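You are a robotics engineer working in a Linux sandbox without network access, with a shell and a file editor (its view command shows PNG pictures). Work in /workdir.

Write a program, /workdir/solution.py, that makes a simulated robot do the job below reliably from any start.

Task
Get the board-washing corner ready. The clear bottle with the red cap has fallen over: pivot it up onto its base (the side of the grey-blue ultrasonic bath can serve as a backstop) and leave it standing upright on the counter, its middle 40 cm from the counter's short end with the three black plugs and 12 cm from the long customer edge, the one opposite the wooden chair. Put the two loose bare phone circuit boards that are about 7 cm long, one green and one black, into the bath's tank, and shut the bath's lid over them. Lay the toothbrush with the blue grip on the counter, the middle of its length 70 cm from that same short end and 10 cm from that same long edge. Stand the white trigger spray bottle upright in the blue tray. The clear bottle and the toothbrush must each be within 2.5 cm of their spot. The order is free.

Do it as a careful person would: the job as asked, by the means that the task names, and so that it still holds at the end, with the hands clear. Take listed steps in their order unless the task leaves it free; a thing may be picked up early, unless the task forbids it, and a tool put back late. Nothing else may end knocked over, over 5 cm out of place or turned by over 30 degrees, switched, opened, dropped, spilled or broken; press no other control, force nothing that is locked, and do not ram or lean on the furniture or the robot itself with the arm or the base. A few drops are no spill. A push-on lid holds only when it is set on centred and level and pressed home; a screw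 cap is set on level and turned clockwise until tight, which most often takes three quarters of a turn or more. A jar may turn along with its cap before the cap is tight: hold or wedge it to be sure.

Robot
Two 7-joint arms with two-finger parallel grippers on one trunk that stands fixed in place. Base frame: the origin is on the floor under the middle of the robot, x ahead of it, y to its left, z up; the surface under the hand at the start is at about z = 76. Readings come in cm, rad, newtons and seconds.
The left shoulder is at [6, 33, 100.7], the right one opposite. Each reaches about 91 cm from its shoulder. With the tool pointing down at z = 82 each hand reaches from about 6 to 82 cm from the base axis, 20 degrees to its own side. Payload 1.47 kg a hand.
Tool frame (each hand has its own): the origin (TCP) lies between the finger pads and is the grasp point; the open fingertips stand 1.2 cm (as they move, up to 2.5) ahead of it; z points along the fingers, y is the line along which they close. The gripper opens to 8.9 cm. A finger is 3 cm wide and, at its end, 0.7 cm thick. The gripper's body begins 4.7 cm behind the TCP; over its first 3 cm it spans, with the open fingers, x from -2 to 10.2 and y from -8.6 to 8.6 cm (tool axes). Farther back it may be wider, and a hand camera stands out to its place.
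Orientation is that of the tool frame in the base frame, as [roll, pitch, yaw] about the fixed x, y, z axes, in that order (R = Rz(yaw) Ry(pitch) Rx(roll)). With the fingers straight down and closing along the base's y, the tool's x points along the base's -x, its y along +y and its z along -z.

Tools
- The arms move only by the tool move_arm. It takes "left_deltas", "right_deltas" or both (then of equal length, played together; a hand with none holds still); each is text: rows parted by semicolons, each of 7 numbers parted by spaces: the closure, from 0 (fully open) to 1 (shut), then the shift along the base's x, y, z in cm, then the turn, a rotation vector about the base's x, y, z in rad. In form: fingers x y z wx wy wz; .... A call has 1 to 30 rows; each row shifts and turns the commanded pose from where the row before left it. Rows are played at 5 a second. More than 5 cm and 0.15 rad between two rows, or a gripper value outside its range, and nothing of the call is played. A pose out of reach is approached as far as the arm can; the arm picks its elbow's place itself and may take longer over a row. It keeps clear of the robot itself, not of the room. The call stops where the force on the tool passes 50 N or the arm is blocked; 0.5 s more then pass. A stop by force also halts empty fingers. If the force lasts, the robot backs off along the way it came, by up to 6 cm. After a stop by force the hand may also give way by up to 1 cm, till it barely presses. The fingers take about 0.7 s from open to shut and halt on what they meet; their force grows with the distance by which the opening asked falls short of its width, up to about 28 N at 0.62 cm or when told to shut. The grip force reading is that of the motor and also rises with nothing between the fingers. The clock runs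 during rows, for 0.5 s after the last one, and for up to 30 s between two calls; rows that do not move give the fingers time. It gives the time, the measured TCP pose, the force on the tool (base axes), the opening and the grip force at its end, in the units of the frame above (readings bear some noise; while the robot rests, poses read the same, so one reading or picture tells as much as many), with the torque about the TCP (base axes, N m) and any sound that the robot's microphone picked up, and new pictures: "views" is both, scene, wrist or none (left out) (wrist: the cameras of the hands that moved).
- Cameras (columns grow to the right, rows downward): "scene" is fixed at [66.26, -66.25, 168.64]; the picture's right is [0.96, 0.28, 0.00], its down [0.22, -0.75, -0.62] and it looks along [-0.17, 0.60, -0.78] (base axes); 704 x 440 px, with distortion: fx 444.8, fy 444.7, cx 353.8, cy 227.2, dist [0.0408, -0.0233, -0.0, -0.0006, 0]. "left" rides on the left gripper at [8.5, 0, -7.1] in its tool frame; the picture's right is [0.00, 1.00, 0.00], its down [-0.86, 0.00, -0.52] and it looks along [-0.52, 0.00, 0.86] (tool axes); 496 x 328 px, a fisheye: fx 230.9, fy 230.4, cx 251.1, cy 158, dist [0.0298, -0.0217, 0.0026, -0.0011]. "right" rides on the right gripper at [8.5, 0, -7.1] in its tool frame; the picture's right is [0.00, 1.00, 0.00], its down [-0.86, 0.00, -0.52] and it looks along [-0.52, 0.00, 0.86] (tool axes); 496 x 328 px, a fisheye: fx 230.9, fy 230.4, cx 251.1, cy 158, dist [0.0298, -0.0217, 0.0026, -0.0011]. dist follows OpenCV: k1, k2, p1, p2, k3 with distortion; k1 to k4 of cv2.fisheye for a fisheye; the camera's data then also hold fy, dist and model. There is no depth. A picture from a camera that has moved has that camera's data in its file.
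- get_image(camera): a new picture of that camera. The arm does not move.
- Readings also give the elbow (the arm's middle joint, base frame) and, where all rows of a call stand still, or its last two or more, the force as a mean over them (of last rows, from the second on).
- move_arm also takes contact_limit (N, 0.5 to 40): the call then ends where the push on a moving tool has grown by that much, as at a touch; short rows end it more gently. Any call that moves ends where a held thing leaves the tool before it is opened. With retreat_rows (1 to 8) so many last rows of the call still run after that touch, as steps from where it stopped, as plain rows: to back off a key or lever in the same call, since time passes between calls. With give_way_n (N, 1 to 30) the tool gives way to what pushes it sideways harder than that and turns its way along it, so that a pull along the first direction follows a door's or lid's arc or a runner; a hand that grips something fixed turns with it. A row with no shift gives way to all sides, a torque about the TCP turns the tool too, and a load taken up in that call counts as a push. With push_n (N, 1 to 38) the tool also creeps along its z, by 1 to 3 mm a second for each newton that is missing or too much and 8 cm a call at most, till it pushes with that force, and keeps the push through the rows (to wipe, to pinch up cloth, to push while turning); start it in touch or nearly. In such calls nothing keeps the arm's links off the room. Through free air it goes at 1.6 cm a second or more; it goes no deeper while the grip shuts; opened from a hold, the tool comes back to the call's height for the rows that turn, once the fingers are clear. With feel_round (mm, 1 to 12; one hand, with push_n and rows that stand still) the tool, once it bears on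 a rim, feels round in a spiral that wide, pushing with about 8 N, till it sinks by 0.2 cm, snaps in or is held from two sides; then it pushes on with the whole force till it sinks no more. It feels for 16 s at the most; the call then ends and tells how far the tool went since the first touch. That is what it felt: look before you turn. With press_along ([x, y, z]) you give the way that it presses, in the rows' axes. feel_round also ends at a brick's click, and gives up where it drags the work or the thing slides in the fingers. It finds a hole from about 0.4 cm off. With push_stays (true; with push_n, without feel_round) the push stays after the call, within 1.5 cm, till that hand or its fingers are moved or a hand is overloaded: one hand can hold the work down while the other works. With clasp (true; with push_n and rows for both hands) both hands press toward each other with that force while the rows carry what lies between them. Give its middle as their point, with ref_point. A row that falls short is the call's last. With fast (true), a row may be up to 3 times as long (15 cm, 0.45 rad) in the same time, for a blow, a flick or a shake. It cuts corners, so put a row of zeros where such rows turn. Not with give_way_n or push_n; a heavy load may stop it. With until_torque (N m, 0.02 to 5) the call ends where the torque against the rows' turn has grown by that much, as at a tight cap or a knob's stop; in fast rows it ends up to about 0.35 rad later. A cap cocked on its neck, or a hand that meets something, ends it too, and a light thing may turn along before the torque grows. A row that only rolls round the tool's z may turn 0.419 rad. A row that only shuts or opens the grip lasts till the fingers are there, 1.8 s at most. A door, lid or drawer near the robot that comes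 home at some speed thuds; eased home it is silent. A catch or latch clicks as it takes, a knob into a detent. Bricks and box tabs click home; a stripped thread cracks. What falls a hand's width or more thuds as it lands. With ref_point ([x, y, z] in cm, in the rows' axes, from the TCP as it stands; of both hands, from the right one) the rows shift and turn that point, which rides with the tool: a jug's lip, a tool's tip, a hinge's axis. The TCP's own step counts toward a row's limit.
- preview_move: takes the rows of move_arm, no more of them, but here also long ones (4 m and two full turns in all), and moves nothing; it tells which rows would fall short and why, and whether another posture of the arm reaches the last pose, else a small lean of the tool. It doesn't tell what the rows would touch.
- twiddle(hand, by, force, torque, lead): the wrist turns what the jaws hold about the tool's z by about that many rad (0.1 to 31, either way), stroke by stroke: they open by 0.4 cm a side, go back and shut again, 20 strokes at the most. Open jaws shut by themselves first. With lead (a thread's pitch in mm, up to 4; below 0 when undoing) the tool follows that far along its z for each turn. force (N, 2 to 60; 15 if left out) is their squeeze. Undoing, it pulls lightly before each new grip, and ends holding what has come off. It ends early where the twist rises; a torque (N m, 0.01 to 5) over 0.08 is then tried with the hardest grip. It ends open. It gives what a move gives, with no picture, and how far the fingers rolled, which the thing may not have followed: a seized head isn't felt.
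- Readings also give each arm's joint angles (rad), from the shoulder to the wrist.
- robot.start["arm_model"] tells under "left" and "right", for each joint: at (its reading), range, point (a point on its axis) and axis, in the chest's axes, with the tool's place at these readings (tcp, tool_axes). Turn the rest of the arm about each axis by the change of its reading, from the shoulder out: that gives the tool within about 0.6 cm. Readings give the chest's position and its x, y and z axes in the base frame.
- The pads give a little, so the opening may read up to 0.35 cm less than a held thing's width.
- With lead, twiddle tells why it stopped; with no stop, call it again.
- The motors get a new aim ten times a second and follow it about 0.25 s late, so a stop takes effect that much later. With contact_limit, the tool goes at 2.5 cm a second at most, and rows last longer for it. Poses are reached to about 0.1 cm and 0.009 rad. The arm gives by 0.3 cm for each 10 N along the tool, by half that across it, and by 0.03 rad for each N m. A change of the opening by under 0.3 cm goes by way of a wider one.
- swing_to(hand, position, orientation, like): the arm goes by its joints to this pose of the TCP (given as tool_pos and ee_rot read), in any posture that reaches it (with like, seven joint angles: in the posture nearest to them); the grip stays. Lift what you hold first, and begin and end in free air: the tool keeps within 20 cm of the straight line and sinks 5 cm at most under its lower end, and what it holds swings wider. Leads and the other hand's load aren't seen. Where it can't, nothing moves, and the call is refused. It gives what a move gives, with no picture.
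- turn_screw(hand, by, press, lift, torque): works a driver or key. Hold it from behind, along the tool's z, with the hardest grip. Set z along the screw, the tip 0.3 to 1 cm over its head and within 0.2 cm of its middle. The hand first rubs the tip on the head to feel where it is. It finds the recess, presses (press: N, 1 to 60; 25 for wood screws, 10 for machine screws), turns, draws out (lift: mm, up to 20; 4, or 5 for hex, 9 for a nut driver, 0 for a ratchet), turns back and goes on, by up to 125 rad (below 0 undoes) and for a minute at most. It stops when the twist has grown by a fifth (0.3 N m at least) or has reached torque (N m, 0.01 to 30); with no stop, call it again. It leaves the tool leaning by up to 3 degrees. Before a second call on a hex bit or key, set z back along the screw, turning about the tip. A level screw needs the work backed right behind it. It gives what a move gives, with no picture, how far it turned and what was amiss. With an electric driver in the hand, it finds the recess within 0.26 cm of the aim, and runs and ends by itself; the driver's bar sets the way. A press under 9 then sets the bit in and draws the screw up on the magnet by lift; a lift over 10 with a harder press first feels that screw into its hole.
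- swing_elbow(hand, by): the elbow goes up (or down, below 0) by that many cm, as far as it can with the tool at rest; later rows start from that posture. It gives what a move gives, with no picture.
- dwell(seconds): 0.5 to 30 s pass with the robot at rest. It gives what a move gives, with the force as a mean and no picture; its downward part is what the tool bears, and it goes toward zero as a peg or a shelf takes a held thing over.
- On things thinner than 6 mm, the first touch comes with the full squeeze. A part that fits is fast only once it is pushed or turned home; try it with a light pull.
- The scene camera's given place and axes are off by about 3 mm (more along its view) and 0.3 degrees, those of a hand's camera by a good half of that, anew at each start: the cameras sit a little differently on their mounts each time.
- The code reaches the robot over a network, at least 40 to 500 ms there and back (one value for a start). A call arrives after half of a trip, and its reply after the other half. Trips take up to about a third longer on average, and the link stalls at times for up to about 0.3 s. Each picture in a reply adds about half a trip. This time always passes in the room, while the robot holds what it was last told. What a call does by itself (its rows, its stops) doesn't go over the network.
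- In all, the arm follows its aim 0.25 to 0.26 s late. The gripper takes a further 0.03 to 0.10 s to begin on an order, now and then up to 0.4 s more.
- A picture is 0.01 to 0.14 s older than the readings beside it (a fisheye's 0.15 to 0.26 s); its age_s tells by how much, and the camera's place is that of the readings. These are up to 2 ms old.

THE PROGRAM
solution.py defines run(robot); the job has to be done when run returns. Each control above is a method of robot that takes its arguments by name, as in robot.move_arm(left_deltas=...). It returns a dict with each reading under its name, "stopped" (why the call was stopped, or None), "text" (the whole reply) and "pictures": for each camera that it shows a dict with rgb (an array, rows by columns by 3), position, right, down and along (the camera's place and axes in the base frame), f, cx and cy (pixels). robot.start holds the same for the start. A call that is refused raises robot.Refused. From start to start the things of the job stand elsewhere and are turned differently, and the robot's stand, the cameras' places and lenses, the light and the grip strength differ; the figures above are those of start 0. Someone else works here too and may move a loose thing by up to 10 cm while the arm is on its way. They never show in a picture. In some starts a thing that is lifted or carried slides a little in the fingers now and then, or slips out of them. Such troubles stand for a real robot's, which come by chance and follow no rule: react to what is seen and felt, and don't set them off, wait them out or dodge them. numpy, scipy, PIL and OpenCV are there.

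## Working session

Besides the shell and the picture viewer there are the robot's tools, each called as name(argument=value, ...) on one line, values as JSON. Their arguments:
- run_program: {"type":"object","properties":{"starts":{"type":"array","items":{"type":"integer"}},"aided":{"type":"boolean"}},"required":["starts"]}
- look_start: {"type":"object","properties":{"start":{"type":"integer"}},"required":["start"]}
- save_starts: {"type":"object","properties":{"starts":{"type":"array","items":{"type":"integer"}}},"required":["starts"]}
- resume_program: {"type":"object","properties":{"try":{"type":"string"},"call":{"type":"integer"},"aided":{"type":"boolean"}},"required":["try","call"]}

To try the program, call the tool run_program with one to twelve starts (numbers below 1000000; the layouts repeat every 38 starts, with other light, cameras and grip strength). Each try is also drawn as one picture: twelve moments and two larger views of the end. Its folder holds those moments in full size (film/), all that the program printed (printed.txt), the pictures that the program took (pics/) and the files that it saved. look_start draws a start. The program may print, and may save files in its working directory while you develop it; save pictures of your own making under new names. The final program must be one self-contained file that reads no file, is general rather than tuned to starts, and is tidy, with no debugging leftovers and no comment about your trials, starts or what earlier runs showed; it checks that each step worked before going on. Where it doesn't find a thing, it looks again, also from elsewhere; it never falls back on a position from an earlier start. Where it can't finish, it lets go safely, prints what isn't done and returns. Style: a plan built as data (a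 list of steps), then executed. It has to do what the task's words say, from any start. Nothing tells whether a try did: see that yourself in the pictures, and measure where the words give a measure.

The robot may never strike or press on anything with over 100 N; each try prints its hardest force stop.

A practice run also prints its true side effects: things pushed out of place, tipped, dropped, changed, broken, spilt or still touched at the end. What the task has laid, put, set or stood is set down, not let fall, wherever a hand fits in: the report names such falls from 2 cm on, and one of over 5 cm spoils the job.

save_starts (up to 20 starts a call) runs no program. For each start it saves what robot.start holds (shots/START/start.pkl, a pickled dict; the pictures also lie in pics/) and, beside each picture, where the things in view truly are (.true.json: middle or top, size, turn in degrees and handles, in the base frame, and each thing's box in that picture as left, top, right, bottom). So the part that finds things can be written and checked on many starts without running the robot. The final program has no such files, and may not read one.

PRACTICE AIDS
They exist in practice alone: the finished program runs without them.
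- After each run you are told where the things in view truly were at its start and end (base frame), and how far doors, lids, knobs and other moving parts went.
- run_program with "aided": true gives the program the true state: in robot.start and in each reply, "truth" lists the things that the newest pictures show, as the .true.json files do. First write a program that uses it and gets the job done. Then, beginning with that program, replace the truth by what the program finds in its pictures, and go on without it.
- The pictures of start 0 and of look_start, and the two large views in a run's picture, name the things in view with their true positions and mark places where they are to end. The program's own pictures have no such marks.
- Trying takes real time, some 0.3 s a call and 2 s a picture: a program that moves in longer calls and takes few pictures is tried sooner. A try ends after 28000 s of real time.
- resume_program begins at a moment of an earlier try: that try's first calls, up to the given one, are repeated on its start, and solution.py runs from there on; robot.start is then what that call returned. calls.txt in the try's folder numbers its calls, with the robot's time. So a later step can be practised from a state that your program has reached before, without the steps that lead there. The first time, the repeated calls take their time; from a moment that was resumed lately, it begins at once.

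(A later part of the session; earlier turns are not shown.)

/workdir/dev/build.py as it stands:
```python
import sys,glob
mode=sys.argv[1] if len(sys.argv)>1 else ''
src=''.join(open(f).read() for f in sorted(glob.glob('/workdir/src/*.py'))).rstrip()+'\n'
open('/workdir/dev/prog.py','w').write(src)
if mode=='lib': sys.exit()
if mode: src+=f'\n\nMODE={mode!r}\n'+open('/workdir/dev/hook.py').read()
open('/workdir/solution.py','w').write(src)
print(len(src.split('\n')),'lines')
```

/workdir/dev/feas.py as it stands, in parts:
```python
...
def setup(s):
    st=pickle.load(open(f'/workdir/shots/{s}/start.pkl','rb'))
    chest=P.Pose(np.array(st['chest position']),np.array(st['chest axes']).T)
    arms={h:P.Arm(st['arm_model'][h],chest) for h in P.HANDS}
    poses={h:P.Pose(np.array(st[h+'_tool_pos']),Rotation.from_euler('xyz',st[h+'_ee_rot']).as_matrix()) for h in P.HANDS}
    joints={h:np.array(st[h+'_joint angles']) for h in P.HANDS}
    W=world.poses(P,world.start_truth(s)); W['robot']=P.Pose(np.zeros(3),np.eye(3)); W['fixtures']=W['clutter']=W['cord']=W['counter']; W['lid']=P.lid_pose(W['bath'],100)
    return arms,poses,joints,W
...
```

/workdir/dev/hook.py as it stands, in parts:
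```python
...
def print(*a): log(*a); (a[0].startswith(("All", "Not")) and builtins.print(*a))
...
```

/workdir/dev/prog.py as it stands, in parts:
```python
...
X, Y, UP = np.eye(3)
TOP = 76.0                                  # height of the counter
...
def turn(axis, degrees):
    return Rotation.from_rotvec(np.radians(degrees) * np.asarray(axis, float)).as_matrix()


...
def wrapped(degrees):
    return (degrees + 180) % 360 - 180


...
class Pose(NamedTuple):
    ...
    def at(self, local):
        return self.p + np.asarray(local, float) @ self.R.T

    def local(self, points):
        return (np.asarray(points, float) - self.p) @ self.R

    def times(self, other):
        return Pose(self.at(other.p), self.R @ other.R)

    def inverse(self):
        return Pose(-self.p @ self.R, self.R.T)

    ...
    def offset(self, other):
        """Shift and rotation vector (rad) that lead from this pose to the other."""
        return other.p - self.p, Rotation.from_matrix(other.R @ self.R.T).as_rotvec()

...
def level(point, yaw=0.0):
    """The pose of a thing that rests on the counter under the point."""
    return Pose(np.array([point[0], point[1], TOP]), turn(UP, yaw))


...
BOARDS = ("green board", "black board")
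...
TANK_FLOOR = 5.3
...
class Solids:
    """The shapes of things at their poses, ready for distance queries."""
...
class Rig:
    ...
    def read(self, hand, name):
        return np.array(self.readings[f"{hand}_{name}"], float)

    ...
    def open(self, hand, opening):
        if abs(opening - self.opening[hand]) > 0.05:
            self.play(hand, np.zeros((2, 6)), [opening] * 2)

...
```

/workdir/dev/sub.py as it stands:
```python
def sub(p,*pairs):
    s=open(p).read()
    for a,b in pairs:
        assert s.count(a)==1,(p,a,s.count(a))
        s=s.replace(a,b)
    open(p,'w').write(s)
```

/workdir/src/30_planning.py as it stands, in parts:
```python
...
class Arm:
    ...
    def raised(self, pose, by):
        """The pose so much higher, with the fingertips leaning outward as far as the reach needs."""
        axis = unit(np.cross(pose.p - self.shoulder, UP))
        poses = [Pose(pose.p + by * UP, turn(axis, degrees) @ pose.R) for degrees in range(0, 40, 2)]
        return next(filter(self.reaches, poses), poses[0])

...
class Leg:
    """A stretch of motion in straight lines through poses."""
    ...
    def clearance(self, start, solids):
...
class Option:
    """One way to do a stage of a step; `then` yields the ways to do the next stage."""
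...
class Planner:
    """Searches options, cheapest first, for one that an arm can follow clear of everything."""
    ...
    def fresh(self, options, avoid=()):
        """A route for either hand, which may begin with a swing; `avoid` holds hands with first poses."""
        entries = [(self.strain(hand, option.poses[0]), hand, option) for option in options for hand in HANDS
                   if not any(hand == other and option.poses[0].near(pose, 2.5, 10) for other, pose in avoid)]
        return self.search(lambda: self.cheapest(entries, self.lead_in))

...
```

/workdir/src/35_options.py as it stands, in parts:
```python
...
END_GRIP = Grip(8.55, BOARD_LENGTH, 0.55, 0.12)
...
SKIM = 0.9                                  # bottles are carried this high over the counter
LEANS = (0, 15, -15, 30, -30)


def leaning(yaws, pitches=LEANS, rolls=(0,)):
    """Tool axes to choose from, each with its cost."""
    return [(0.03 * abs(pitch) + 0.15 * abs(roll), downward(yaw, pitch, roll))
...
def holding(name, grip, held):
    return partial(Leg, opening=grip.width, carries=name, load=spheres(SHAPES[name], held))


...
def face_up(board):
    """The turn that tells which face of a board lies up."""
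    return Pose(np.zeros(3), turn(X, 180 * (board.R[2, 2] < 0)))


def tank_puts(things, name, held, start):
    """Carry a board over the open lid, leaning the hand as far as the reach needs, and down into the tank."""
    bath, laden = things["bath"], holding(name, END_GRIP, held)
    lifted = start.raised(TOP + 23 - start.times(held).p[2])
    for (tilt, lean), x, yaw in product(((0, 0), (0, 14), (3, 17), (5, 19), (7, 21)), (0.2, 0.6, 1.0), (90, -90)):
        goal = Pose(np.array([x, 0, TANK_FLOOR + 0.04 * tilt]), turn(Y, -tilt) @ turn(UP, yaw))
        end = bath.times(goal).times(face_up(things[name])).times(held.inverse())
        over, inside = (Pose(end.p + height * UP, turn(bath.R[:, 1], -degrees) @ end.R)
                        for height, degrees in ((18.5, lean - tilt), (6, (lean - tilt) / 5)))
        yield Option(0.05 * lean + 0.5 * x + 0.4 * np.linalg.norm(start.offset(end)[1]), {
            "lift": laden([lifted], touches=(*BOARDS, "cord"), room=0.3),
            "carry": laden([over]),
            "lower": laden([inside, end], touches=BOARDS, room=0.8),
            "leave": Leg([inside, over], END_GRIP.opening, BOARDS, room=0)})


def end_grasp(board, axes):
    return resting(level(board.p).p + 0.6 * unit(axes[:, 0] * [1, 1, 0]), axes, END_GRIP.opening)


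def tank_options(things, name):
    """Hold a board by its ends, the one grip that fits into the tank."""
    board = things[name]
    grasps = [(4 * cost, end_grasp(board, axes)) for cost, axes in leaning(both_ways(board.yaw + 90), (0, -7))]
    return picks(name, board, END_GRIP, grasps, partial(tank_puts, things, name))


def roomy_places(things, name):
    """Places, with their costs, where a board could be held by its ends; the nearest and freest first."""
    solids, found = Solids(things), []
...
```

```bash
cd /workdir
cp -r src dev/src_038; cat src/50_vision.py
```

```text
# -------------------------------------------------------------------------------------- vision
# A thing is found by drawing its coloured parts as a camera would see them, and sliding and turning
# that drawing over the picture, both laid flat onto a level plane at the height of those parts.

IN, OUT, ANY = 1, 2, 3                      # a part has the colour, lacks it, or tells nothing


def ramp(values, low, high):
    return np.clip((values - low) / (high - low), 0, 1)


class Tones:
    """Of each pixel of a flattened picture: lightness, and red and blue as logarithms against green."""

    def __init__(self, rgb, pitch):
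        red, green, blue = np.log(np.maximum(rgb, 0) + 0.04).transpose(2, 0, 1)
        self.red, self.blue, self.light, self.pitch = red - green, blue - green, rgb.mean(2), pitch
        self.green = -(self.red + self.blue) / 2

    def square(self, size):
        return np.ones((int(size / self.pitch) | 1,) * 2, np.uint8)

    def against(self, operation, size):
        """Lightness relative to the surroundings, with dark or bright things under that size taken out."""
        return self.light / (cv2.morphologyEx(self.light, operation, self.square(size)) + 1e-3)

    def dark(self, full, none, size=8):
        return ramp(self.against(cv2.MORPH_CLOSE, size), none, full)

    def bright(self, full, none):
        return ramp(self.against(cv2.MORPH_OPEN, 1.5), none, full)

    def pale(self):
        """Where nothing dark or coloured is near."""
        return cv2.erode(ramp(np.hypot(self.red, self.blue), 0.16, 0.08) * ramp(self.light, 0.35, 0.5), self.square(1))

    def on_blue(self):
        return cv2.morphologyEx(ramp(self.blue, 0.12, 0.24), cv2.MORPH_CLOSE, self.square(1.5))

    def corroded(self):
        """Where a greenish spot is near."""
        spots = cv2.GaussianBlur(-self.red - 2 * np.maximum(self.blue, 0), (0, 0), 0.2 / self.pitch)
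        return ramp(cv2.dilate(spots, self.square(7)), 0.05, 0.09)


COLOURS = {
    "worktop": lambda t: ramp(t.light - 3 * np.maximum(t.blue, 0), 0.45, 0.8),
    "slate": lambda t: ramp(t.blue - t.red, 0.08, 0.18) * ramp(t.red, -0.04, -0.09) * ramp(t.blue, 0, 0.04),
    "not slate": lambda t: 1 - COLOURS["slate"](t),
    "red": lambda t: ramp(t.red, 0.25, 0.55) * ramp(np.abs(t.blue), 0.35, 0.2),
    "blue": lambda t: ramp(t.blue, 0.12, 0.24) * ramp(t.red, 0.05, -0.05),
    "violet": lambda t: COLOURS["blue"](t) * ramp(t.red + 0.85 * t.blue, -0.02, 0.04),
    "teal": lambda t: ramp(t.red, -0.1, -0.32) * ramp(np.abs(t.blue), 0.2, 0.12),
    "green": lambda t: ramp(t.green, 0.03, 0.1) * ramp(t.blue, 0.02, -0.02),
    "black": lambda t: t.dark(0.48, 0.8) * ramp(np.hypot(t.red, t.blue), 0.22, 0.12),
    "corroded black": lambda t: COLOURS["black"](t) * (0.6 + 0.4 * t.corroded()),
    "dark": lambda t: t.dark(0.5, 0.85),
    "dim": lambda t: t.dark(0.62, 0.88),
    "glass": lambda t: ramp(t.red, -0.015, -0.05) * ramp(t.red, -0.16, -0.11) * ramp(t.blue, 0.09, 0.05),
    "speck": lambda t: t.dark(0.85, 1.0, 3) * t.pale(),
    "ridge": lambda t: np.maximum(t.bright(1.1, 1.0) * t.pale(), t.bright(1.5, 1.3) * t.on_blue()),
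}


def box(low, high):
    return np.array(list(product(*zip(low, high))), float)


def drum(*rings):
    """Points on circles round the z axis, each given by its height and radius."""
    return np.array([(radius * np.cos(angle), radius * np.sin(angle), z)
                     for z, radius in rings for angle in np.radians(np.arange(0, 360, 20))])


class Look(NamedTuple):
    """How a thing shows when it rests in one way."""
    rest: Pose                              # the thing's pose where its anchor is at the origin and its yaw zero
    height: float                           # of the anchor, the middle of its most striking part
    size: float                             # of that part
    reach: float                            # of the drawing round the anchor
    pitch: float                            # of the drawing's pixels
    ring: float                             # width of the surroundings that should lack the colour
    layers: tuple                           # weight, colour, and parts in the order of painting
    needs: float                            # the least quality of a fit
    turns: range = range(0, 360, 15)
    depth: float = 45                       # from the customer edge, within which it is first looked for
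    rival: tuple = ()                       # layers of a like thing, which must not fit better
    shown: float = 0.6                      # the least share of the drawing that must be in clear view


def at_rest(x=0.0, y=0.0, z=0.0, axes=np.eye(3)):
    return Pose(np.array([x, y, z], float), axes)


def board_layers(colour, shade, shields=()):
    """An L-shaped plate; the shields on its face may gleam."""
    main, tab = box((-3.6, -2.2, 0.1), (1.9, 2.2, 0.1)), box((1.9, -2.2, 0.1), (3.6, 0.6, 0.1))
    plate = [(IN, main), (IN, tab), *shields]
    return (0.55, colour, plate), (0.25, shade, plate), (0.2, shade, [(IN, tab), (ANY, main), *shields])


def board_looks(sides, rivals):
    """A board lies face up or, after a fall, maybe face down."""
    return [Look(at_rest(axes=turn(X, roll)), 0.1, 5, 5.5, 0.08, 0.8, layers, needs, depth=28, rival=rival)
            for roll, needs, layers, rival in zip((0, 180), (0.54, 0.61), sides, rivals)]


def brush_layers(way):
    """Grip, neck and bristles; with way -1, the head is at the wrong end of the grip."""
    def part(start, end, width, low, high):
        return box((way * start - 3.5, -width / 2, low), (way * end - 3.5, width / 2, high))

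    return ((0.7, "violet", [(IN, part(-3.5, 3.5, 1.2, 0.5, 1.0))]),
            (0.15, "ridge", [(ANY, part(3.5, 11.5, 0.6, 0.7, 0.7)), (IN, part(6.3, 9.7, 0.5, 0.7, 0.7))]),
            (0.15, "speck", [(IN, part(10.3, 12.8, 1.0, 0.8, 1.6))]))


def counter_layers():
    """The white top ends at the customer edge, and at the short end as far as the socket board."""
    everything = (ANY, box((-20, -99, 0), (99, 20, 0)))
    yield 0.5, "worktop", [everything, (OUT, box((-5, -75, 0), (0, 0, 0))), (IN, box((0, -75, 0), (4, 0, 0)))]
    yield 0.5, "worktop", [everything, (OUT, box((0, 0, 0), (22, 8, 0))), (IN, box((0, -6, 0), (22, 0, 0)))]


def bath_layers():
    """The housing, the tank's mouth, and the display and key; the open lid may hide some of each."""
    body, desk = box((-5.2, -7.8, 0.5), (5.2, 7.8, 9.8)), box((-5.1, -13.3, 0.5), (5.1, -7.8, 7))
    mouth = box((-3.85, -6.5, 9.8), (3.85, 6.5, 9.8))
    display, key = box((-3.5, -12.4, 7), (-1.7, -8.9, 7)), box((1.9, -11.4, 7), (3.3, -10, 7))
    lid = (ANY, lid_pose(at_rest(), LID_OPEN).at(box((0, -8, 0), (10.6, 8, 1))))
    yield 0.35, "slate", [(IN, desk), (ANY, display), (ANY, key), (IN, body), (ANY, mouth), lid]
    yield 0.4, "not slate", [(IN, mouth), lid]
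    yield 0.25, "not slate", [(IN, display), (IN, key), (OUT, body)]


def sprayer_layers():
    """Collar, trigger and nozzle each count for themselves; the white head hides parts of them."""
    collar, trigger = drum((20.7, 1.55), (23, 1.55)) - 0.25 * X, box((-4.55, -0.5, 20.2), (-4.05, 0.5, 24))
    nozzle, nozzle_top = (box((-6, -0.8, z), (-4.75, 0.8, 26.65)) for z in (25.3, 26.65))
    head = [(OUT, box((-4.6, -1.3, 24), (2.6, 1.3, 26.9))), (OUT, box((-2, -1.3, 23.5), (3.5, 1.3, 25)))]
    body = (ANY, box((-5.2, -3, 1), (5.2, 3, 10)))
    yield 0.4, "teal", [body, (ANY, trigger), (IN, collar), *head]
    yield 0.2, "teal", [body, (ANY, collar), (IN, trigger), (ANY, nozzle), *head]
    yield 0.4, "teal", [(ANY, trigger), (IN, nozzle), *head, (IN, nozzle_top)]


SHIELDS = [(ANY, box((-2.9, -0.7, 0.1), (-0.6, 1.4, 0.1))), (ANY, box((2.3, -1.5, 0.1), (3.3, 0.1, 0.1)))]
GREEN_SIDES = board_layers("green", "dim", SHIELDS), board_layers("green", "dim")
BLACK_SIDES = board_layers("corroded black", "dark", SHIELDS), board_layers("black", "dark")
CAP = [(IN, drum((17.5, 1.7), (20.2, 1.7)))]
SHOULDER = [(ANY, drum((0, 3.3), (10.6, 3.3))), (IN, drum((10.6, 3.3), (11.7, 3.2), (16.6, 1.4))), (ANY, CAP[0][1])]
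LOOKS = {
    "counter": [Look(at_rest(-13, 35), 0, 0, 50, 0.2, 8, tuple(counter_layers()), 0.65, range(-66, 67, 6))],
    "bath": [Look(at_rest(), 9.8, 16, 17, 0.1, 1.0, tuple(bath_layers()), 0.65)],
    "bottle": [Look(at_rest(-18.75, 0, 3.2, turn(Y, 90)), 3.2, 3.2, 12, 0.1, 0.8,
                    ((0.65, "red", CAP), (0.35, "glass", SHOULDER)), 0.52, range(0, 360, 10)),
               Look(at_rest(), 18.75, 3.4, 5, 0.06, 0.7, ((1, "red", CAP),), 0.66, range(1))],
    "tray": [Look(at_rest(), 1, 11, 12, 0.15, 1, ((1, "blue", [(IN, box((-7.9, -4.9, 0.3), (7.9, 4.9, 1.6)))]),),
                  0.7, range(0, 180, 10), shown=0.35)],
    "brush": [Look(at_rest(3.5), 0.7, 2.5, 14.5, 0.1, 0.6, brush_layers(1), 0.5, range(0, 360, 10),
                   rival=brush_layers(-1))],
    "sprayer": [Look(at_rest(), 22, 3, 11, 0.08, 0.6, tuple(sprayer_layers()), 0.55, depth=30)],
    "green board": board_looks(GREEN_SIDES, BLACK_SIDES),
    "black board": board_looks(BLACK_SIDES, GREEN_SIDES),
}


def balanced(rgb):
    """Scales a picture so that the counter's white becomes 1; burnt-out pixels stay without colour."""
    light = rgb.mean(2) + 1
    white = np.percentile(light, 88)
    sound = np.where(rgb.max(2) < 250, light, 0)
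    bright = sound >= min(0.85 * white, np.percentile(sound, 96))
    cast = np.median((rgb[bright] + 1) / light[bright, None], axis=0)
    return (np.minimum(rgb / cast, 255 / cast.max()) / white).astype(np.float32)


class View:
    """A picture, balanced to the white of the counter, and the camera that took it."""

    def __init__(self, picture, robot_spheres):
        self.origin = np.array(picture["position"], float)
        self.axes = np.array([picture["right"], picture["down"], picture["along"]], float)
        self.focal = np.array([picture["f"], picture.get("fy", picture["f"])])
        self.centre = np.array([picture["cx"], picture["cy"]])
        self.dist, self.fisheye = picture["dist"], picture["model"] == "fisheye"
        rgb = np.asarray(picture["rgb"], np.float32)
        self.clear = np.zeros(rgb.shape[:2], np.uint8)
        cv2.circle(self.clear, self.centre.astype(int).tolist(), int(1.12 * self.focal[0]), 1, -1)
        ranges = np.linalg.norm(robot_spheres[:, :3] - self.origin, axis=1)
        for pixel, radius, distance in zip(self.project(robot_spheres[:, :3]), robot_spheres[:, 3], ranges):
            if distance > radius + 4:
                cv2.circle(self.clear, pixel.astype(int).tolist(), int(self.focal[0] * (radius + 0.45) / distance), 0, -1)
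        self.rgb = balanced(rgb)

    def project(self, points):
        """Pixels of the points; those that the lens can't take in lie far outside the picture."""
        local = (points - self.origin) @ self.axes.T
        off_axis = np.hypot(local[..., 0], local[..., 1]) + 1e-9
        angle = np.arctan2(off_axis, local[..., 2])
        radius = angle if self.fisheye else np.tan(np.minimum(angle, 1.0))
        radius = radius * np.polyval([*(self.dist[::-1] if self.fisheye else self.dist[1::-1]), 1], radius ** 2)
        return self.centre + self.focal * local[..., :2] * (np.where(angle < 1.3, radius, 9) / off_axis)[..., None]


class Patch:
    """What a view shows of a level square round a point, as if seen from straight above."""

    def __init__(self, view, middle, reach, pitch, hiders):
        self.eye, self.middle, self.pitch, self.half = view.origin, middle, pitch, int(reach / pitch)
        ticks = np.arange(-self.half, self.half + 1) * pitch
        pixels = view.project(middle + ticks[:, None] * X + ticks[:, None, None] * Y).astype(np.float32)
        self.tones = Tones(cv2.remap(view.rgb, pixels, None, cv2.INTER_LINEAR, None, cv2.BORDER_REPLICATE), pitch)
        self.clear = cv2.remap(view.clear, pixels, None, cv2.INTER_NEAREST)
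        for corners in hiders:
            if corners[:, 2].max() > middle[2] + 0.5 and corners[:, 2].min() < self.eye[2] - 3:
                self.paint(self.clear, np.clip(corners, [-999, -999, middle[2]], 999), 0, middle)
        self.signs = cache(self.sign)

    def sign(self, colour):
        """Up to 0.5 where a pixel has the colour, down to -0.5 where it lacks it, and 0 where it is hidden."""
        signs = ((COLOURS[colour](self.tones) - 0.5) * self.clear).astype(np.float32)
        return cv2.GaussianBlur(signs, (0, 0), 0.14 / self.pitch)

    def paint(self, canvas, corners, value, middle):
        """Fills the outline that the corners have from the camera, on a square canvas round the middle."""
        sight = corners - self.eye
        flat = self.eye + sight * ((middle[2] - self.eye[2]) / np.minimum(sight[:, 2:], -3))
        pixels = (flat - middle)[:, :2] / self.pitch + len(canvas) // 2
        cv2.fillConvexPoly(canvas, cv2.convexHull(np.round(pixels * 16).astype(np.int32)), value, cv2.LINE_8, 4)

    def stencils(self, look, anchor):
        """For each layer its weight, its colour, and which pixels round the anchor should have and lack it."""
        pose, side = anchor.times(look.rest), 2 * int(look.reach / self.pitch) + 1
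        brush = cv2.getStructuringElement(cv2.MORPH_ELLIPSE, (2 * round(look.ring / self.pitch) + 1,) * 2)
        for weight, colour, parts in look.layers:
            canvas = np.zeros((side, side), np.uint8)
            for role, corners in parts:
                self.paint(canvas, pose.at(corners), role, anchor.p + look.height * UP)
            inside = (canvas == IN).astype(np.uint8)
            around = cv2.dilate(inside, brush) * ((canvas == 0) | (canvas == OUT))
            if inside.any() and around.any():
                shown = min(1, inside.sum() * self.pitch ** 2 / 1.2)
                yield weight * shown, colour, *(mask / np.float32(mask.sum()) for mask in (inside, around))

    def match(self, look, yaw):
        """Slides the drawing over the patch; returns the best score and the anchor's pose for it."""
        scores = np.zeros((2 * (self.half - int(look.reach / self.pitch)) + 1,) * 2)
        for weight, colour, inside, around in self.stencils(look, level(self.middle, yaw)):
            scores += weight * cv2.matchTemplate(self.signs(colour), inside - around, cv2.TM_CCORR)
        row, column = np.array(np.unravel_index(scores.argmax(), scores.shape)) - len(scores) // 2
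        return float(scores.max()), level(self.middle + self.pitch * (column * X + row * Y), yaw)

    def judge(self, look, anchor):
        """How well the parts in clear view stand out from their surroundings, and their share of the drawing."""
        column, row = np.round((anchor.p - self.middle)[:2] / self.pitch).astype(int) + self.half
        half = int(look.reach / self.pitch)
        window = np.s_[row - half:row + half + 1, column - half:column + half + 1]
        total, share = 0.0, 1e-6
        for weight, colour, inside, around in self.stencils(look, anchor):
            seen, surroundings = (np.sum(self.clear[window] * mask) + 1e-6 for mask in (inside, around))
            part = weight * min(seen, 2 * surroundings) * (seen > 0.02)
            total += part * np.sum(self.signs(colour)[window] * (inside / seen - around / surroundings))
            share += part
        return total / share, share


class Sighting(NamedTuple):
    pose: Pose
    margin: float                           # by which the fit of what is in clear view beats the look's needs
    share: float                            # of the drawing in clear view
    doubt: float                            # how far off the pose may be


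def fit(look, view, hiders, seed, slack, yaws):
    """The best fit of a look with its anchor near the seed, first roughly and then finely."""
    def patch(point, slack, pitch):
        return Patch(view, level(point).p + look.height * UP, look.reach + slack, pitch, hiders)

    def ranked(patch, yaws):
        return sorted((patch.match(look, yaw) for yaw in yaws), key=itemgetter(0), reverse=True)

    def refined(yaw):
        best = fine.match(look, yaw)
        for step in look.turns.step / np.array([2, 4, 8, 16]):
            best = max(best, *ranked(fine, (best[1].yaw - step, best[1].yaw + step)), key=itemgetter(0))
        return best

    if view.origin[2] < TOP + look.height + 8:
        return None
    rough = patch(seed, slack, 3 * look.pitch)
    if rough.clear.mean() < 0.05:
        return None
    leads = ranked(rough, yaws)[:3]
    fine = patch(leads[0][1].p, 12 * look.pitch, look.pitch)
    anchor = ranked(fine, [lead.yaw for _, lead in leads])[0][1]
    if len(yaws) > 1:
        anchor = max(map(refined, both_ways(anchor.yaw) if look.rival else [anchor.yaw]), key=itemgetter(0))[1]
    quality, share = fine.judge(look, anchor)
    needs = max(look.needs, np.prod(fine.judge(look._replace(layers=look.rival), anchor)) / share + 0.02)
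    sight = view.origin - fine.middle
    return Sighting(anchor.times(look.rest), quality - needs, share, 0.2 + 0.012 * (sight @ sight) / sight[2] / share)


def seeds(look, view, hiders, counter, allowed):
    """Allowed places where the look's first colour stands out at about its size."""
    middle = counter.at((25, -70, look.height))
    if view.origin[2] < middle[2] + 8:
        return
    patch = Patch(view, middle, 80, 0.4, hiders)
    ticks = np.arange(-patch.half, patch.half + 1) * patch.pitch
    places = middle + ticks[:, None] * X + ticks[:, None, None] * Y
    colour = (patch.signs(look.layers[0][1]) + 0.5) * patch.clear * (counter.local(places)[..., 0] > 0)
    narrow, wide = (cv2.GaussianBlur(colour, (0, 0), factor * look.size / patch.pitch) for factor in (0.3, 0.7))
    contrast = (narrow - wide) * allowed(places)
    for _ in range(4):
        row, column = np.unravel_index(contrast.argmax(), contrast.shape)
        if contrast[row, column] > 0.06:
            yield places[row, column]
        cv2.circle(contrast, (int(column), int(row)), int(0.8 * look.size / patch.pitch), 0, -1)


def hiders_of(name, things):
    """Corners of the boxes that may hide the thing."""
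    own = {name, "counter", "clutter", "cord", "robot", *{"bath": ["lid"], "brush": ["tray"]}.get(name, [])}
    return [pose.at(box(middle - half - radius, middle + half + radius))
            for other, pose in things.items() if other not in own for middle, half, radius in SHAPES[other]]


def surest(name, sightings):
    """Of the convincing sightings that agree with the best one, that with the least doubt."""
    good = [seen for seen in sightings
            if seen and seen.margin > 0 and seen.share > LOOKS[name][0].shown and seen.doubt < 3]
    best = max(good, key=lambda seen: seen.margin * seen.share ** 2 / (1 + seen.doubt), default=None)
    return min((seen for seen in good if seen.pose.near(best.pose, 3, 20)), key=attrgetter("doubt"), default=None)


def look_of(name, pose):
    """The look of a thing that rests in this pose, and the pose of that look's anchor."""
    anchors = [(look, pose.times(look.rest.inverse())) for look in LOOKS[name]]
    return max(anchors, key=lambda entry: entry[1].R[2, 2])


def track(name, views, things, doubt):
    """Looks for a thing round its last pose, which stands if it agrees with a view that is less sure.

    Returns a sighting or None, and whether that place is in view at all.
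    """
    last, hiders = things[name], hiders_of(name, things)
    usual, anchor = look_of(name, last)
    glimpses = [fit(usual, view, hiders, anchor.p, 0.6, [anchor.yaw]) for view in views]
    glimpses = [seen for seen in glimpses if seen and seen.share > 0.3 and seen.doubt < 2.5]
    if not glimpses:
        return None, False

    def agrees(seen):
        return seen.margin > 0 and seen.pose.near(last, 0.6 * (doubt + seen.doubt), 180 if len(usual.turns) == 1 else 20)

    glimpse, kept = min(glimpses, key=attrgetter("doubt")), Sighting(last, 0, 0, doubt)
    if agrees(glimpse) and glimpse.doubt > 1.1 * doubt:
        return kept, True
    looks = [look for look in LOOKS[name] if look.height == usual.height]
    sighting = surest(name, [fit(look, view, hiders, anchor.p, 3, look.turns) for look in looks for view in views])
    if not sighting:
        return kept if agrees(glimpse) else None, True
    faint = sighting.margin < 0.05 and sighting.doubt > 1.0
    if sighting.doubt > 1.1 * doubt and (faint or agrees(sighting) or agrees(glimpse)):
        return kept, True
    return sighting, True


def detect(name, views, things):
    """Looks for a thing where it belongs, on the free stretch beside the bath, and near its last pose."""
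    counter, hiders = things["counter"], hiders_of(name, things)

    def allowed(look, places):
        x, y, _ = np.moveaxis(counter.local(places), -1, 0)
        usual = (x < np.where(y > -25, 45, look.depth)) & (y < 0)
        return usual | (apart(places, things[name].p) < 13 if name in things else False)

    def credible(seen):
        """From afar, a standing bottle's cap looks like that of one lying farther off."""
        toppled = name in things and abs(things[name].R[2, 2]) > 0.9 > abs(seen.pose.R[2, 2])
        return allowed(LOOKS[name][0], seen.pose.p) and not (toppled and (seen.doubt > 1.3 or seen.margin < 0.06))

    found = [fit(look, view, hiders, seed, look.size / 2 + 1, look.turns) for look in LOOKS[name] for view in views
             for seed in seeds(look, view, hiders, counter, partial(allowed, look))]
    return surest(name, [seen for seen in found if seen and credible(seen)])


def find_counter(views):
    look = LOOKS["counter"][0]
    return surest("counter", [fit(look, view, [], 50 * X, 45, look.turns) for view in views])


def uppermost_in_tank(views, things):
    """The board that lies on top in the tank, or None; the gleaming steel allows only a faint fit."""
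    hiders, scores = hiders_of("", {part: things[part] for part in ("bath", "lid")}), {None: 0}
    for name, view in product(BOARDS, [view for view in views if view.fisheye]):
        looks = [look._replace(height=TANK_FLOOR + 0.3, rest=look.rest.raised(TANK_FLOOR), needs=look.needs - 0.3, rival=())
                 for look in LOOKS[name]]
        fits = [fit(look, view, hiders, things["bath"].p, 3.5, look.turns) for look in looks]
        scores[name] = max((seen.margin * seen.share for seen in fits if seen), default=0)
    return max(scores, key=scores.get)
```

```bash
cd /workdir; python3 - <<'E'
import sys,re; sys.path.insert(0,'dev')
s=open('src/35_options.py').read()
a=s.index('def tank_puts('); b=s.index('def end_grasp(')
s=s[:a]+'''def tank_puts(things, name, held, start):
    """Carry a board just over the height of the rim, round the edge of the open lid and down into the tank.

    The hand keeps its flat side toward that edge, and leans as far as the reach needs.
    """
    bath, laden = things["bath"], holding(name, END_GRIP, held)

    def tool(point, yaw, lean):
        board = Pose(np.array(point, float), turn(Y, -lean) @ turn(UP, yaw))
        return bath.times(board).times(face_up(things[name])).times(held.inverse())

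    def entries(lanes, height, x, yaw, tilt, lean):
        lifted = start.raised(max(0, TOP + height - start.times(held).p[2]))
        end, inside, over = (tool((x, 0, z), yaw, degrees) for z, degrees in
                             ((TANK_FLOOR + 0.04 * tilt, tilt), (height, tilt + (lean - tilt) / 4), (23.8, lean)))
        way = [*(tool((u, v, height), yaw + spin, tilt) for u, v, spin in lanes), inside]
        turning = sum(np.linalg.norm(a.offset(b)[1]) for a, b in zip([start, *way], way))
        return Option(0.05 * lean + 0.5 * x + 0.4 * turning + 0.3 * len(lanes) + 0.5 * (height - CROSSINGS[0]), {
            "lift": laden([lifted], touches=(*BOARDS, "cord"), room=0.3),
            "carry": laden(way, room=0.9),
            "lower": laden([end], touches=BOARDS, room=0.8),
            "leave": Leg([inside, over], END_GRIP.opening, BOARDS, room=0)})

    for lanes, height, x, yaw, leans in product(LANES, CROSSINGS, (0.2, 0.6, 1.0), (90, -90),
                                                ((0, 0), (0, 14), (3, 17), (5, 19), (7, 21))):
        yield entries(lanes, height, x, yaw, *leans)


'''+s[b:]
s=s.replace('''LEANS = (0, 15, -15, 30, -30)
''','''LEANS = (0, 15, -15, 30, -30)
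CROSSINGS = (11.5, 12.5)                    # heights at which a board may cross the bath's rim
CORNER = ((-8.5, 15.5, 45), (-3, 10, 45))   # x, y and turn of a board that passes the lid's edge, in the bath's frame
LANES = ((), CORNER[1:], CORNER, ((-17, 15.5, 45), *CORNER))
''')
open('src/35_options.py','w').write(s)
E
python3 dev/build.py lib; cat > dev/tankfeas.py <<'E'
import sys,time; sys.path.insert(0,'/workdir/dev')
import numpy as np, prog as P, feas
def one(s):
    arms,poses,joints,W0=feas.setup(s); out=[]
    W=dict(W0); W['bottle']=P.level(W['counter'].at((5,-44,0)))
    for b in P.BOARDS:
        if b not in W: continue
        t0=time.time(); pl=P.Planner(arms,poses,joints,P.Solids(W)); r=pl.fresh(P.tank_options(W,b))
        c=W['counter'].local(W[b].p)
        if not r: out.append('%s(%.0f,%.0f,%.0f) -- %.0fs'%(b[0],c[0],c[1],P.wrapped(W[b].yaw-W['counter'].yaw),time.time()-t0)); continue
        L=r.legs; held=L['reach'].held; bp=W['bath'].inverse().times(L['carry'].poses[-1].times(held)); e=W['bath'].inverse().times(L['lower'].poses[-1].times(held))
        out.append('%s(%.0f,%.0f) %s n%d h%.1f x%.1f tilt%.0f gap%.2f%s %.0fs'%(b[0],c[0],c[1],r.hand[0],len(L['carry'].poses),bp.p[2],bp.p[0],np.degrees(np.arccos(abs(e.R[2,2]).clip(0,1))),L['carry'].clearance(L['lift'].poses[-1],pl.solids),'!' if pl.cramped else '',time.time()-t0))
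    return '%d %s '%(s,W['bath'].p[:2].round())+' | '.join(out)
if __name__=='__main__':
    from multiprocessing import Pool
    for l in Pool(2).imap(one,[int(x) for x in sys.argv[1:]] or range(38)): print(l,flush=True)
E
OMP_NUM_THREADS=1 timeout 550 python3 dev/tankfeas.py
```

```text
0 [68. 20.] g(9,-13) l n3 h11.5 x0.6 tilt0 gap0.52 1s
1 [74. 15.] g(4,-21) l n3 h12.5 x0.6 tilt3 gap0.58 1s | b(14,-13) l n3 h12.5 x0.6 tilt3 gap0.58 1s
2 [68. 15.] g(10,-15) l n3 h11.5 x0.6 tilt0 gap0.52 1s | b(18,-21) l n3 h11.5 x0.6 tilt0 gap0.52 1s
3 [58. 25.] g(16,-10) l n2 h11.5 x0.6 tilt0 gap0.52 1s | b(10,-31) l n4 h11.5 x0.6 tilt0 gap0.52! 2s
4 [74. 20.] g(6,-13) l n3 h12.5 x0.6 tilt3 gap0.58 1s | b(15,-16) l n2 h12.5 x0.6 tilt3 gap0.58 1s
5 [68. 20.] g(10,-30) l n4 h11.5 x0.6 tilt0 gap0.52 1s | b(17,-23) l n3 h11.5 x0.6 tilt0 gap0.52 1s
6 [68. 15.] g(22,-26,161) -- 0s | b(19,-15) l n2 h11.5 x0.6 tilt0 gap0.52 1s
7 [74. 15.] g(18,-29,113) -- 15s | b(5,-29) l n4 h12.5 x0.6 tilt3 gap0.58 1s
8 [64. 20.] g(4,-27) l n4 h11.5 x0.6 tilt0 gap0.52! 2s | b(14,-24) l n4 h12.5 x0.2 tilt0 gap0.56 1s
9 [68. 25.] g(20,-28,113) -- 1s | b(5,-13) l n3 h11.5 x0.6 tilt0 gap0.52 1s
10 [78. 25.] g(23,-24,83) -- 0s | b(17,-9) l n3 h12.5 x1.0 tilt7 gap0.61 0s
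11 [64. 30.] g(22,-25,164) -- 0s | b(4,-22) l n3 h11.5 x0.6 tilt0 gap0.52! 1s
12 [74. 25.] g(2,-17) l n3 h12.5 x0.6 tilt3 gap0.58 1s | b(22,-25,-115) -- 0s
13 [68. 20.] g(6,-21) l n3 h11.5 x0.6 tilt0 gap0.52 1s | b(21,-25) l n4 h11.5 x0.6 tilt3 gap0.54 1s
14 [68. 20.] g(24,-31,-104) -- 0s | b(20,-10) l n3 h11.5 x0.6 tilt0 gap0.52 1s
15 [68. 25.] g(7,-15) l n3 h11.5 x0.6 tilt0 gap0.52 1s | b(9,-28) l n4 h11.5 x0.6 tilt0 gap0.52 1s
16 [74. 20.] g(10,-26) l n4 h12.5 x0.6 tilt3 gap0.58 1s | b(2,-19) l n3 h12.5 x0.6 tilt3 gap0.58 1s
17 [68. 20.] g(3,-20) l n3 h11.5 x0.6 tilt0 gap0.52 1s | b(13,-18) l n3 h11.5 x0.6 tilt0 gap0.52 1s
18 [74. 20.] g(11,-23) l n3 h12.5 x0.6 tilt3 gap0.58 1s | b(24,-12,-112) -- 0s
19 [74. 20.] g(14,-19) l n4 h12.5 x0.6 tilt3 gap0.58 1s | b(3,-23) l n3 h12.5 x0.6 tilt3 gap0.58 1s
20 [74. 20.] g(18,-32,167) -- 0s | b(16,-25) l n3 h12.5 x0.6 tilt3 gap0.58 1s
21 [74. 20.] g(22,-19) l n3 h12.5 x0.6 tilt3 gap0.58 1s | b(9,-10) l n3 h12.5 x0.6 tilt3 gap0.58 1s
22 [74. 15.] g(13,-20) l n4 h12.5 x0.6 tilt3 gap0.58 1s | b(24,-20,-93) -- 0s
23 [69. 20.] g(10,-32) l n4 h11.5 x0.6 tilt0 gap0.52 1s | b(20,-24,-80) -- 17s
24 [68. 20.] g(9,-24) l n4 h11.5 x0.6 tilt0 gap0.52 1s | b(12,-11) l n3 h11.5 x0.6 tilt0 gap0.52 1s
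25 [74. 25.] g(13,-25) l n3 h12.5 x0.6 tilt3 gap0.58 0s | b(20,-31,-115) -- 0s
26 [64. 20.] g(7,-17) l n3 h12.5 x0.2 tilt0 gap0.60 1s | b(12,-28) l n4 h11.5 x0.6 tilt0 gap0.52 1s
27 [74. 20.] g(10,-22) l n3 h12.5 x0.6 tilt3 gap0.58 1s | b(23,-29,-70) -- 0s
28 [68. 20.] g(20,-10) l n2 h11.5 x0.6 tilt0 gap0.52 1s | b(25,-18) l n2 h11.5 x0.6 tilt0 gap0.52 1s
29 [74. 20.] g(15,-25) l n3 h12.5 x0.6 tilt3 gap0.58! 7s | b(24,-10,141) -- 0s
30 [74. 20.] g(20,-30,24) -- 0s | b(14,-23) l n4 h12.5 x0.6 tilt3 gap0.58 1s
31 [74. 20.] g(22,-18) l n2 h12.5 x0.6 tilt3 gap0.58 1s | b(18,-32,83) -- 10s
32 [ 70. -41.] g(10,-16) r n3 h11.5 x0.6 tilt0 gap0.52 1s | b(4,-20) r n3 h11.5 x0.6 tilt0 gap0.52 1s
33 [74. 20.] g(23,-10) l n3 h12.5 x0.6 tilt3 gap0.62 1s | b(3,-17) l n3 h12.5 x0.6 tilt3 gap0.58 1s
34 [68. 20.] g(4,-28) l n4 h11.5 x0.6 tilt0 gap0.52 1s | b(5,-13) l n3 h11.5 x0.6 tilt0 gap0.52 1s
35 [74. 15.] g(24,-10,-112) -- 0s | b(4,-11) l n3 h12.5 x0.6 tilt3 gap0.58 1s
36 [74. 25.] g(13,-14) l n2 h12.5 x0.6 tilt3 gap0.58 1s | b(23,-11,-63) -- 21s
37 [74. 20.] g(11,-25) l n3 h12.5 x0.6 tilt3 gap0.58 1s | b(23,-12) l n3 h12.5 x0.6 tilt3 gap0.58 1s
```

```bash
cd /workdir; mkdir -p /tmp/old && cat dev/src_038/*.py > /tmp/old/prog.py && cp dev/feas.py dev/tankfeas.py dev/world.py /tmp/old/ && sed -i "s#/workdir/dev#/tmp/old#" /tmp/old/feas.py /tmp/old/tankfeas.py && OMP_NUM_THREADS=1 python3 /tmp/old/tankfeas.py 6 7 9 10 11 12 14 18 20 22 23 25 27 29 30 31 35 36
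```

```text
6 [68. 15.] g(22,-26,161) -- 0s | b(19,-15) l n1 h23.8 x0.2 tilt0 gap2.64 0s
7 [74. 15.] g(18,-29) l n1 h24.1 x0.5 tilt3 gap2.54 0s | b(5,-29) l n1 h23.8 x1.0 tilt3 gap2.69 0s
9 [68. 25.] g(20,-28,113) -- 0s | b(5,-13) l n1 h23.8 x0.2 tilt0 gap2.73 0s
10 [78. 25.] g(23,-24,83) -- 0s | b(17,-9) l n1 h24.0 x1.4 tilt7 gap2.51 0s
11 [64. 30.] g(22,-25,164) -- 0s | b(4,-22) l n1 h23.8 x0.2 tilt0 gap2.72! 0s
12 [74. 25.] g(2,-17) l n1 h23.8 x1.0 tilt3 gap2.67 0s | b(22,-25,-115) -- 0s
14 [68. 20.] g(24,-31,-104) -- 0s | b(20,-10) l n1 h23.8 x0.2 tilt0 gap2.66 0s
18 [74. 20.] g(11,-23) l n1 h23.8 x1.0 tilt3 gap2.48 0s | b(24,-12,-112) -- 0s
20 [74. 20.] g(18,-32,167) -- 0s | b(16,-25) l n1 h23.8 x1.0 tilt3 gap2.45 0s
22 [74. 15.] g(13,-20) l n1 h23.8 x1.0 tilt3 gap2.42 0s | b(24,-20,-93) -- 0s
23 [69. 20.] g(10,-32) l n1 h23.8 x0.2 tilt0 gap2.63 0s | b(20,-24) l n1 h24.1 x0.9 tilt3 gap2.44 0s
25 [74. 25.] g(13,-25) l n1 h23.8 x1.0 tilt3 gap2.38 0s | b(20,-31,-115) -- 0s
27 [74. 20.] g(10,-22) l n1 h23.8 x1.0 tilt3 gap2.57 0s | b(23,-29,-70) -- 0s
29 [74. 20.] g(15,-25) l n1 h23.8 x1.0 tilt3 gap2.30! 2s | b(24,-10,141) -- 0s
30 [74. 20.] g(20,-30,24) -- 0s | b(14,-23) l n1 h23.8 x1.0 tilt3 gap2.44 0s
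31 [74. 20.] g(22,-18) l n1 h23.8 x1.0 tilt3 gap2.23 0s | b(18,-32,83) -- 3s
35 [74. 15.] g(24,-10,-112) -- 0s | b(4,-11) l n1 h23.8 x1.0 tilt3 gap2.73 0s
36 [74. 25.] g(13,-14) l n1 h23.8 x1.0 tilt3 gap2.43 0s | b(23,-11) l n1 h23.8 x1.0 tilt3 gap2.16 0s
```

```bash
cd /workdir; python3 - <<'E'
import sys; sys.path.insert(0,'dev')
from sub import sub
sub('src/35_options.py',("""CORNER = ((-8.5, 15.5, 45), (-3, 10, 45))   # x, y and turn of a board that passes the lid's edge, in the bath's frame
LANES = ((), CORNER[1:], CORNER, ((-17, 15.5, 45), *CORNER))
""","""CORNER = (-2.7, 10.3, 45)                   # x, y and turn of a board that passes the lid's edge, in the bath's frame
LANES = ((), (CORNER,), ((-8, 15.6, 45), CORNER), ((-17, 15.6, 45), (-8, 15.6, 45), CORNER),
         ((-13, 12, 90), (-5.5, 13.1, 60), CORNER), ((-21, 9, 0), (-8, 15.6, 45), CORNER))
"""))
E
python3 dev/build.py lib; OMP_NUM_THREADS=1 python3 dev/tankfeas.py 0 1 7 10 23 31 36 29; cat > /tmp/dbg.py <<'E'
import sys; sys.path.insert(0,'/workdir/dev')
import numpy as np, prog as P, feas
s=int(sys.argv[1]); b=P.BOARDS[int(sys.argv[2])]
arms,poses,joints,W=feas.setup(s); W['bottle']=P.level(W['counter'].at((5,-44,0))); S=P.Solids(W)
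for o in P.tank_options(W,b):
    g=o.legs['reach'].clearance(o.poses[0],S)
    print('grasp',round(o.cost,2),round(P.wrapped(o.poses[-1].yaw-W['bath'].yaw)),round(g,2))
    if g<0.15: continue
    best={}
    for t in o.then():
        st=o.poses[-1]; gs=[]
        for L in t.legs.values(): gs.append(round(L.clearance(st,S),2)); st=L.poses[-1]
        k=tuple(np.round(W['bath'].local(t.legs['carry'].poses[0].p)[:2]/3))
        if k not in best or min(gs)>min(best[k]): best[k]=gs
    print(best)
    break
E
OMP_NUM_THREADS=1 python3 /tmp/dbg.py 36 1
```

```text
0 [68. 20.] g(9,-13) l n3 h11.5 x0.6 tilt0 gap0.73 1s
1 [74. 15.] g(4,-21) l n3 h12.5 x0.6 tilt3 gap0.80 1s | b(14,-13) l n3 h12.5 x0.6 tilt3 gap0.80 1s
7 [74. 15.] g(18,-29) l n4 h11.5 x0.2 tilt3 gap0.17 3s | b(5,-29) l n4 h12.5 x0.6 tilt3 gap0.80 1s
10 [78. 25.] g(23,-24,83) -- 0s | b(17,-9) l n3 h12.5 x1.0 tilt7 gap0.84 1s
23 [69. 20.] g(10,-32) l n4 h11.5 x0.6 tilt0 gap0.73 1s | b(20,-24) l n4 h11.5 x0.6 tilt3 gap0.17 3s
31 [74. 20.] g(22,-18) l n2 h12.5 x0.6 tilt3 gap0.80 1s | b(18,-32,83) -- 18s
36 [74. 25.] g(13,-14) l n2 h12.5 x0.6 tilt3 gap0.80 1s | b(23,-11) l n4 h11.5 x0.6 tilt3 gap0.16 3s
29 [74. 20.] g(15,-25) l n3 h12.5 x0.6 tilt3 gap0.80! 11s | b(24,-10,141) -- 0s
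grasp 0.0 27 -3.81
grasp 0.5 27 -3.81
grasp 0.84 27 -3.75
grasp 1.34 27 -3.82
grasp 0.0 -153 1.63
{(np.float64(0.0), np.float64(-0.0)): [np.float64(1.63), np.float64(-1.1), np.float64(0.58), np.float64(0.75)], (np.float64(1.0), np.float64(-0.0)): [np.float64(1.63), np.float64(-1.1), np.float64(0.5), np.float64(0.55)], (np.float64(-1.0), np.float64(4.0)): [np.float64(1.63), np.float64(0.8), np.float64(0.69), np.float64(0.75)], (np.float64(-1.0), np.float64(3.0)): [np.float64(1.63), np.float64(-0.17), np.float64(-0.89), np.float64(-0.81)], (np.float64(-3.0), np.float64(5.0)): [np.float64(1.63), np.float64(0.8), np.float64(0.69), np.float64(0.75)], (np.float64(-6.0), np.float64(5.0)): [np.float64(1.63), np.float64(0.8), np.float64(0.69), np.float64(0.75)], (np.float64(-4.0), np.float64(4.0)): [np.float64(1.63), np.float64(0.8), np.float64(0.69), np.float64(0.75)], (np.float64(-7.0), np.float64(3.0)): [np.float64(1.63), np.float64(0.3), np.float64(0.52), np.float64(0.62)]}
```

```bash
cd /workdir; python3 - <<'E'
import sys,re; sys.path.insert(0,'dev')
s=open('src/35_options.py').read()
a=s.index('def tank_puts('); b=s.index('def end_grasp(')
s=s[:a]+'''def tank_puts(things, name, held, start):
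    """Carry a board just over the height of the rim, round the edge of the open lid and down into the tank.

    The hand keeps its flat side toward that edge, and leans as far as the reach needs.
    """
    bath, laden = things["bath"], holding(name, END_GRIP, held)
    lifted = start.raised(max(0, TOP + CROSSING - start.times(held).p[2]))

    def tool(point, yaw, lean):
        board = Pose(np.array(point, float), turn(Y, -lean) @ turn(UP, yaw))
        return bath.times(board).times(face_up(things[name])).times(held.inverse())

    yaw = max((90, -90), key=lambda yaw: tool((0, 0, 0), yaw, 0).R[:, 0] @ bath.R[:, 0])
    for lane, x, (tilt, lean) in product(LANES, (0.2, 0.6, 1.0), ((0, 0), (0, 14), (3, 17), (5, 19), (7, 21))):
        end, over, high = (tool((x, 0, z), yaw, degrees) for z, degrees in
                           ((TANK_FLOOR + 0.04 * tilt, tilt), (CROSSING, tilt + (lean - tilt) / 4), (24, lean)))
        way = [*(tool((u, v, CROSSING), yaw + spin, tilt) for u, v, spin in lane), over]
        turning = sum(np.linalg.norm(a.offset(b)[1]) for a, b in zip([start, *way], way))
        yield Option(0.05 * lean + 0.5 * x + 0.4 * turning + 0.3 * len(lane), {
            "lift": laden([lifted], touches=(*BOARDS, "cord"), room=0.3),
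            "carry": laden(way, room=1.0),
            "lower": laden([end], touches=BOARDS, room=0.8),
            "leave": Leg([over, high], END_GRIP.opening, BOARDS, room=0)})


'''+s[b:]
s=s.replace('''CROSSINGS = (11.5, 12.5)                    # heights at which a board may cross the bath's rim
''','''CROSSING = 12.4                             # boards are carried this high, just enough to get into the tank
''')
open('src/35_options.py','w').write(s)
E
python3 dev/build.py lib; OMP_NUM_THREADS=1 python3 dev/tankfeas.py | sed 's/ h12.4//g; s/tilt/t/g' | cut -c1-120
```

```text
0 [68. 20.] g(9,-13) l n3 x0.6 t0 gap0.80 0s
1 [74. 15.] g(4,-21) l n3 x0.6 t3 gap0.80 0s | b(14,-13) l n3 x0.6 t3 gap0.80 0s
2 [68. 15.] g(10,-15) l n3 x0.6 t0 gap0.80 0s | b(18,-21) l n3 x0.6 t0 gap0.80 0s
3 [58. 25.] g(16,-10) l n2 x0.6 t0 gap0.80 0s | b(10,-31) l n4 x0.6 t0 gap0.80! 1s
4 [74. 20.] g(6,-13) l n3 x0.6 t3 gap0.80 0s | b(15,-16) l n2 x0.6 t3 gap0.80 0s
5 [68. 20.] g(10,-30) l n4 x0.6 t0 gap0.80 0s | b(17,-23) l n3 x0.6 t0 gap0.80 0s
6 [68. 15.] g(22,-26,161) -- 0s | b(19,-15) l n2 x0.6 t0 gap0.80 0s
7 [74. 15.] g(18,-29) l n4 x0.6 t5 gap0.17 1s | b(5,-29) l n4 x0.6 t3 gap0.80 0s
8 [64. 20.] g(4,-27) l n4 x0.6 t0 gap0.80! 1s | b(14,-24) l n4 x0.6 t0 gap0.80 0s
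9 [68. 25.] g(20,-28,113) -- 0s | b(5,-13) l n3 x0.6 t0 gap0.80 0s
10 [78. 25.] g(23,-24,83) -- 0s | b(17,-9) l n3 x1.0 t7 gap0.74 0s
11 [64. 30.] g(22,-25,164) -- 0s | b(4,-22) l n4 x0.6 t0 gap0.80! 0s
12 [74. 25.] g(2,-17) l n3 x0.6 t3 gap0.80 0s | b(22,-25,-115) -- 0s
13 [68. 20.] g(6,-21) l n3 x0.6 t0 gap0.80 0s | b(21,-25) l n4 x0.6 t3 gap0.79 0s
14 [68. 20.] g(24,-31,-104) -- 0s | b(20,-10) l n3 x0.6 t0 gap0.80 0s
15 [68. 25.] g(7,-15) l n3 x0.6 t0 gap0.80 0s | b(9,-28) l n4 x0.6 t0 gap0.80 0s
16 [74. 20.] g(10,-26) l n4 x0.6 t3 gap0.80 0s | b(2,-19) l n3 x0.6 t3 gap0.80 0s
17 [68. 20.] g(3,-20) l n4 x0.6 t0 gap0.80 0s | b(13,-18) l n3 x0.6 t0 gap0.80 0s
18 [74. 20.] g(11,-23) l n3 x0.6 t3 gap0.80 0s | b(24,-12,-112) -- 0s
19 [74. 20.] g(14,-19) l n4 x0.6 t3 gap0.80 0s | b(3,-23) l n4 x0.6 t3 gap0.80 0s
20 [74. 20.] g(18,-32,167) -- 0s | b(16,-25) l n3 x0.6 t3 gap0.80 0s
21 [74. 20.] g(22,-19) l n3 x0.6 t3 gap0.80 0s | b(9,-10) l n3 x0.6 t3 gap0.80 0s
22 [74. 15.] g(13,-20) l n4 x0.6 t3 gap0.80 0s | b(24,-20,-93) -- 0s
23 [69. 20.] g(10,-32) l n4 x0.6 t0 gap0.80 0s | b(20,-24) l n4 x0.6 t5 gap0.17 1s
24 [68. 20.] g(9,-24) l n4 x0.6 t0 gap0.80 0s | b(12,-11) l n3 x0.6 t0 gap0.80 0s
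25 [74. 25.] g(13,-25) l n3 x0.6 t3 gap0.80 0s | b(20,-31,-115) -- 0s
26 [64. 20.] g(7,-17) l n3 x0.6 t0 gap0.85 0s | b(12,-28) l n4 x0.6 t0 gap0.80 0s
27 [74. 20.] g(10,-22) l n3 x0.6 t3 gap0.80 0s | b(23,-29,-70) -- 0s
28 [68. 20.] g(20,-10) l n2 x0.6 t0 gap0.80 0s | b(25,-18) l n2 x0.6 t0 gap0.80 0s
29 [74. 20.] g(15,-25) l n3 x0.6 t3 gap0.80! 5s | b(24,-10,141) -- 0s
30 [74. 20.] g(20,-30,24) -- 0s | b(14,-23) l n4 x0.6 t3 gap0.80 0s
31 [74. 20.] g(22,-18) l n2 x0.6 t3 gap0.80 0s | b(18,-32,83) -- 7s
32 [ 70. -41.] g(10,-16) r n3 x0.6 t0 gap0.80 0s | b(4,-20) r n3 x0.6 t0 gap0.80 0s
33 [74. 20.] g(23,-10) l n4 x0.6 t3 gap0.85 0s | b(3,-17) l n3 x0.6 t3 gap0.80 0s
34 [68. 20.] g(4,-28) l n4 x0.6 t0 gap0.80 0s | b(5,-13) l n3 x0.6 t0 gap0.80 0s
35 [74. 15.] g(24,-10,-112) -- 0s | b(4,-11) l n3 x0.6 t3 gap0.80 0s
36 [74. 25.] g(13,-14) l n2 x0.6 t3 gap0.80 0s | b(23,-11) l n4 x0.6 t5 gap0.26 1s
37 [74. 20.] g(11,-25) l n3 x0.6 t3 gap0.80 0s | b(23,-12) l n3 x0.6 t3 gap0.80 0s
```

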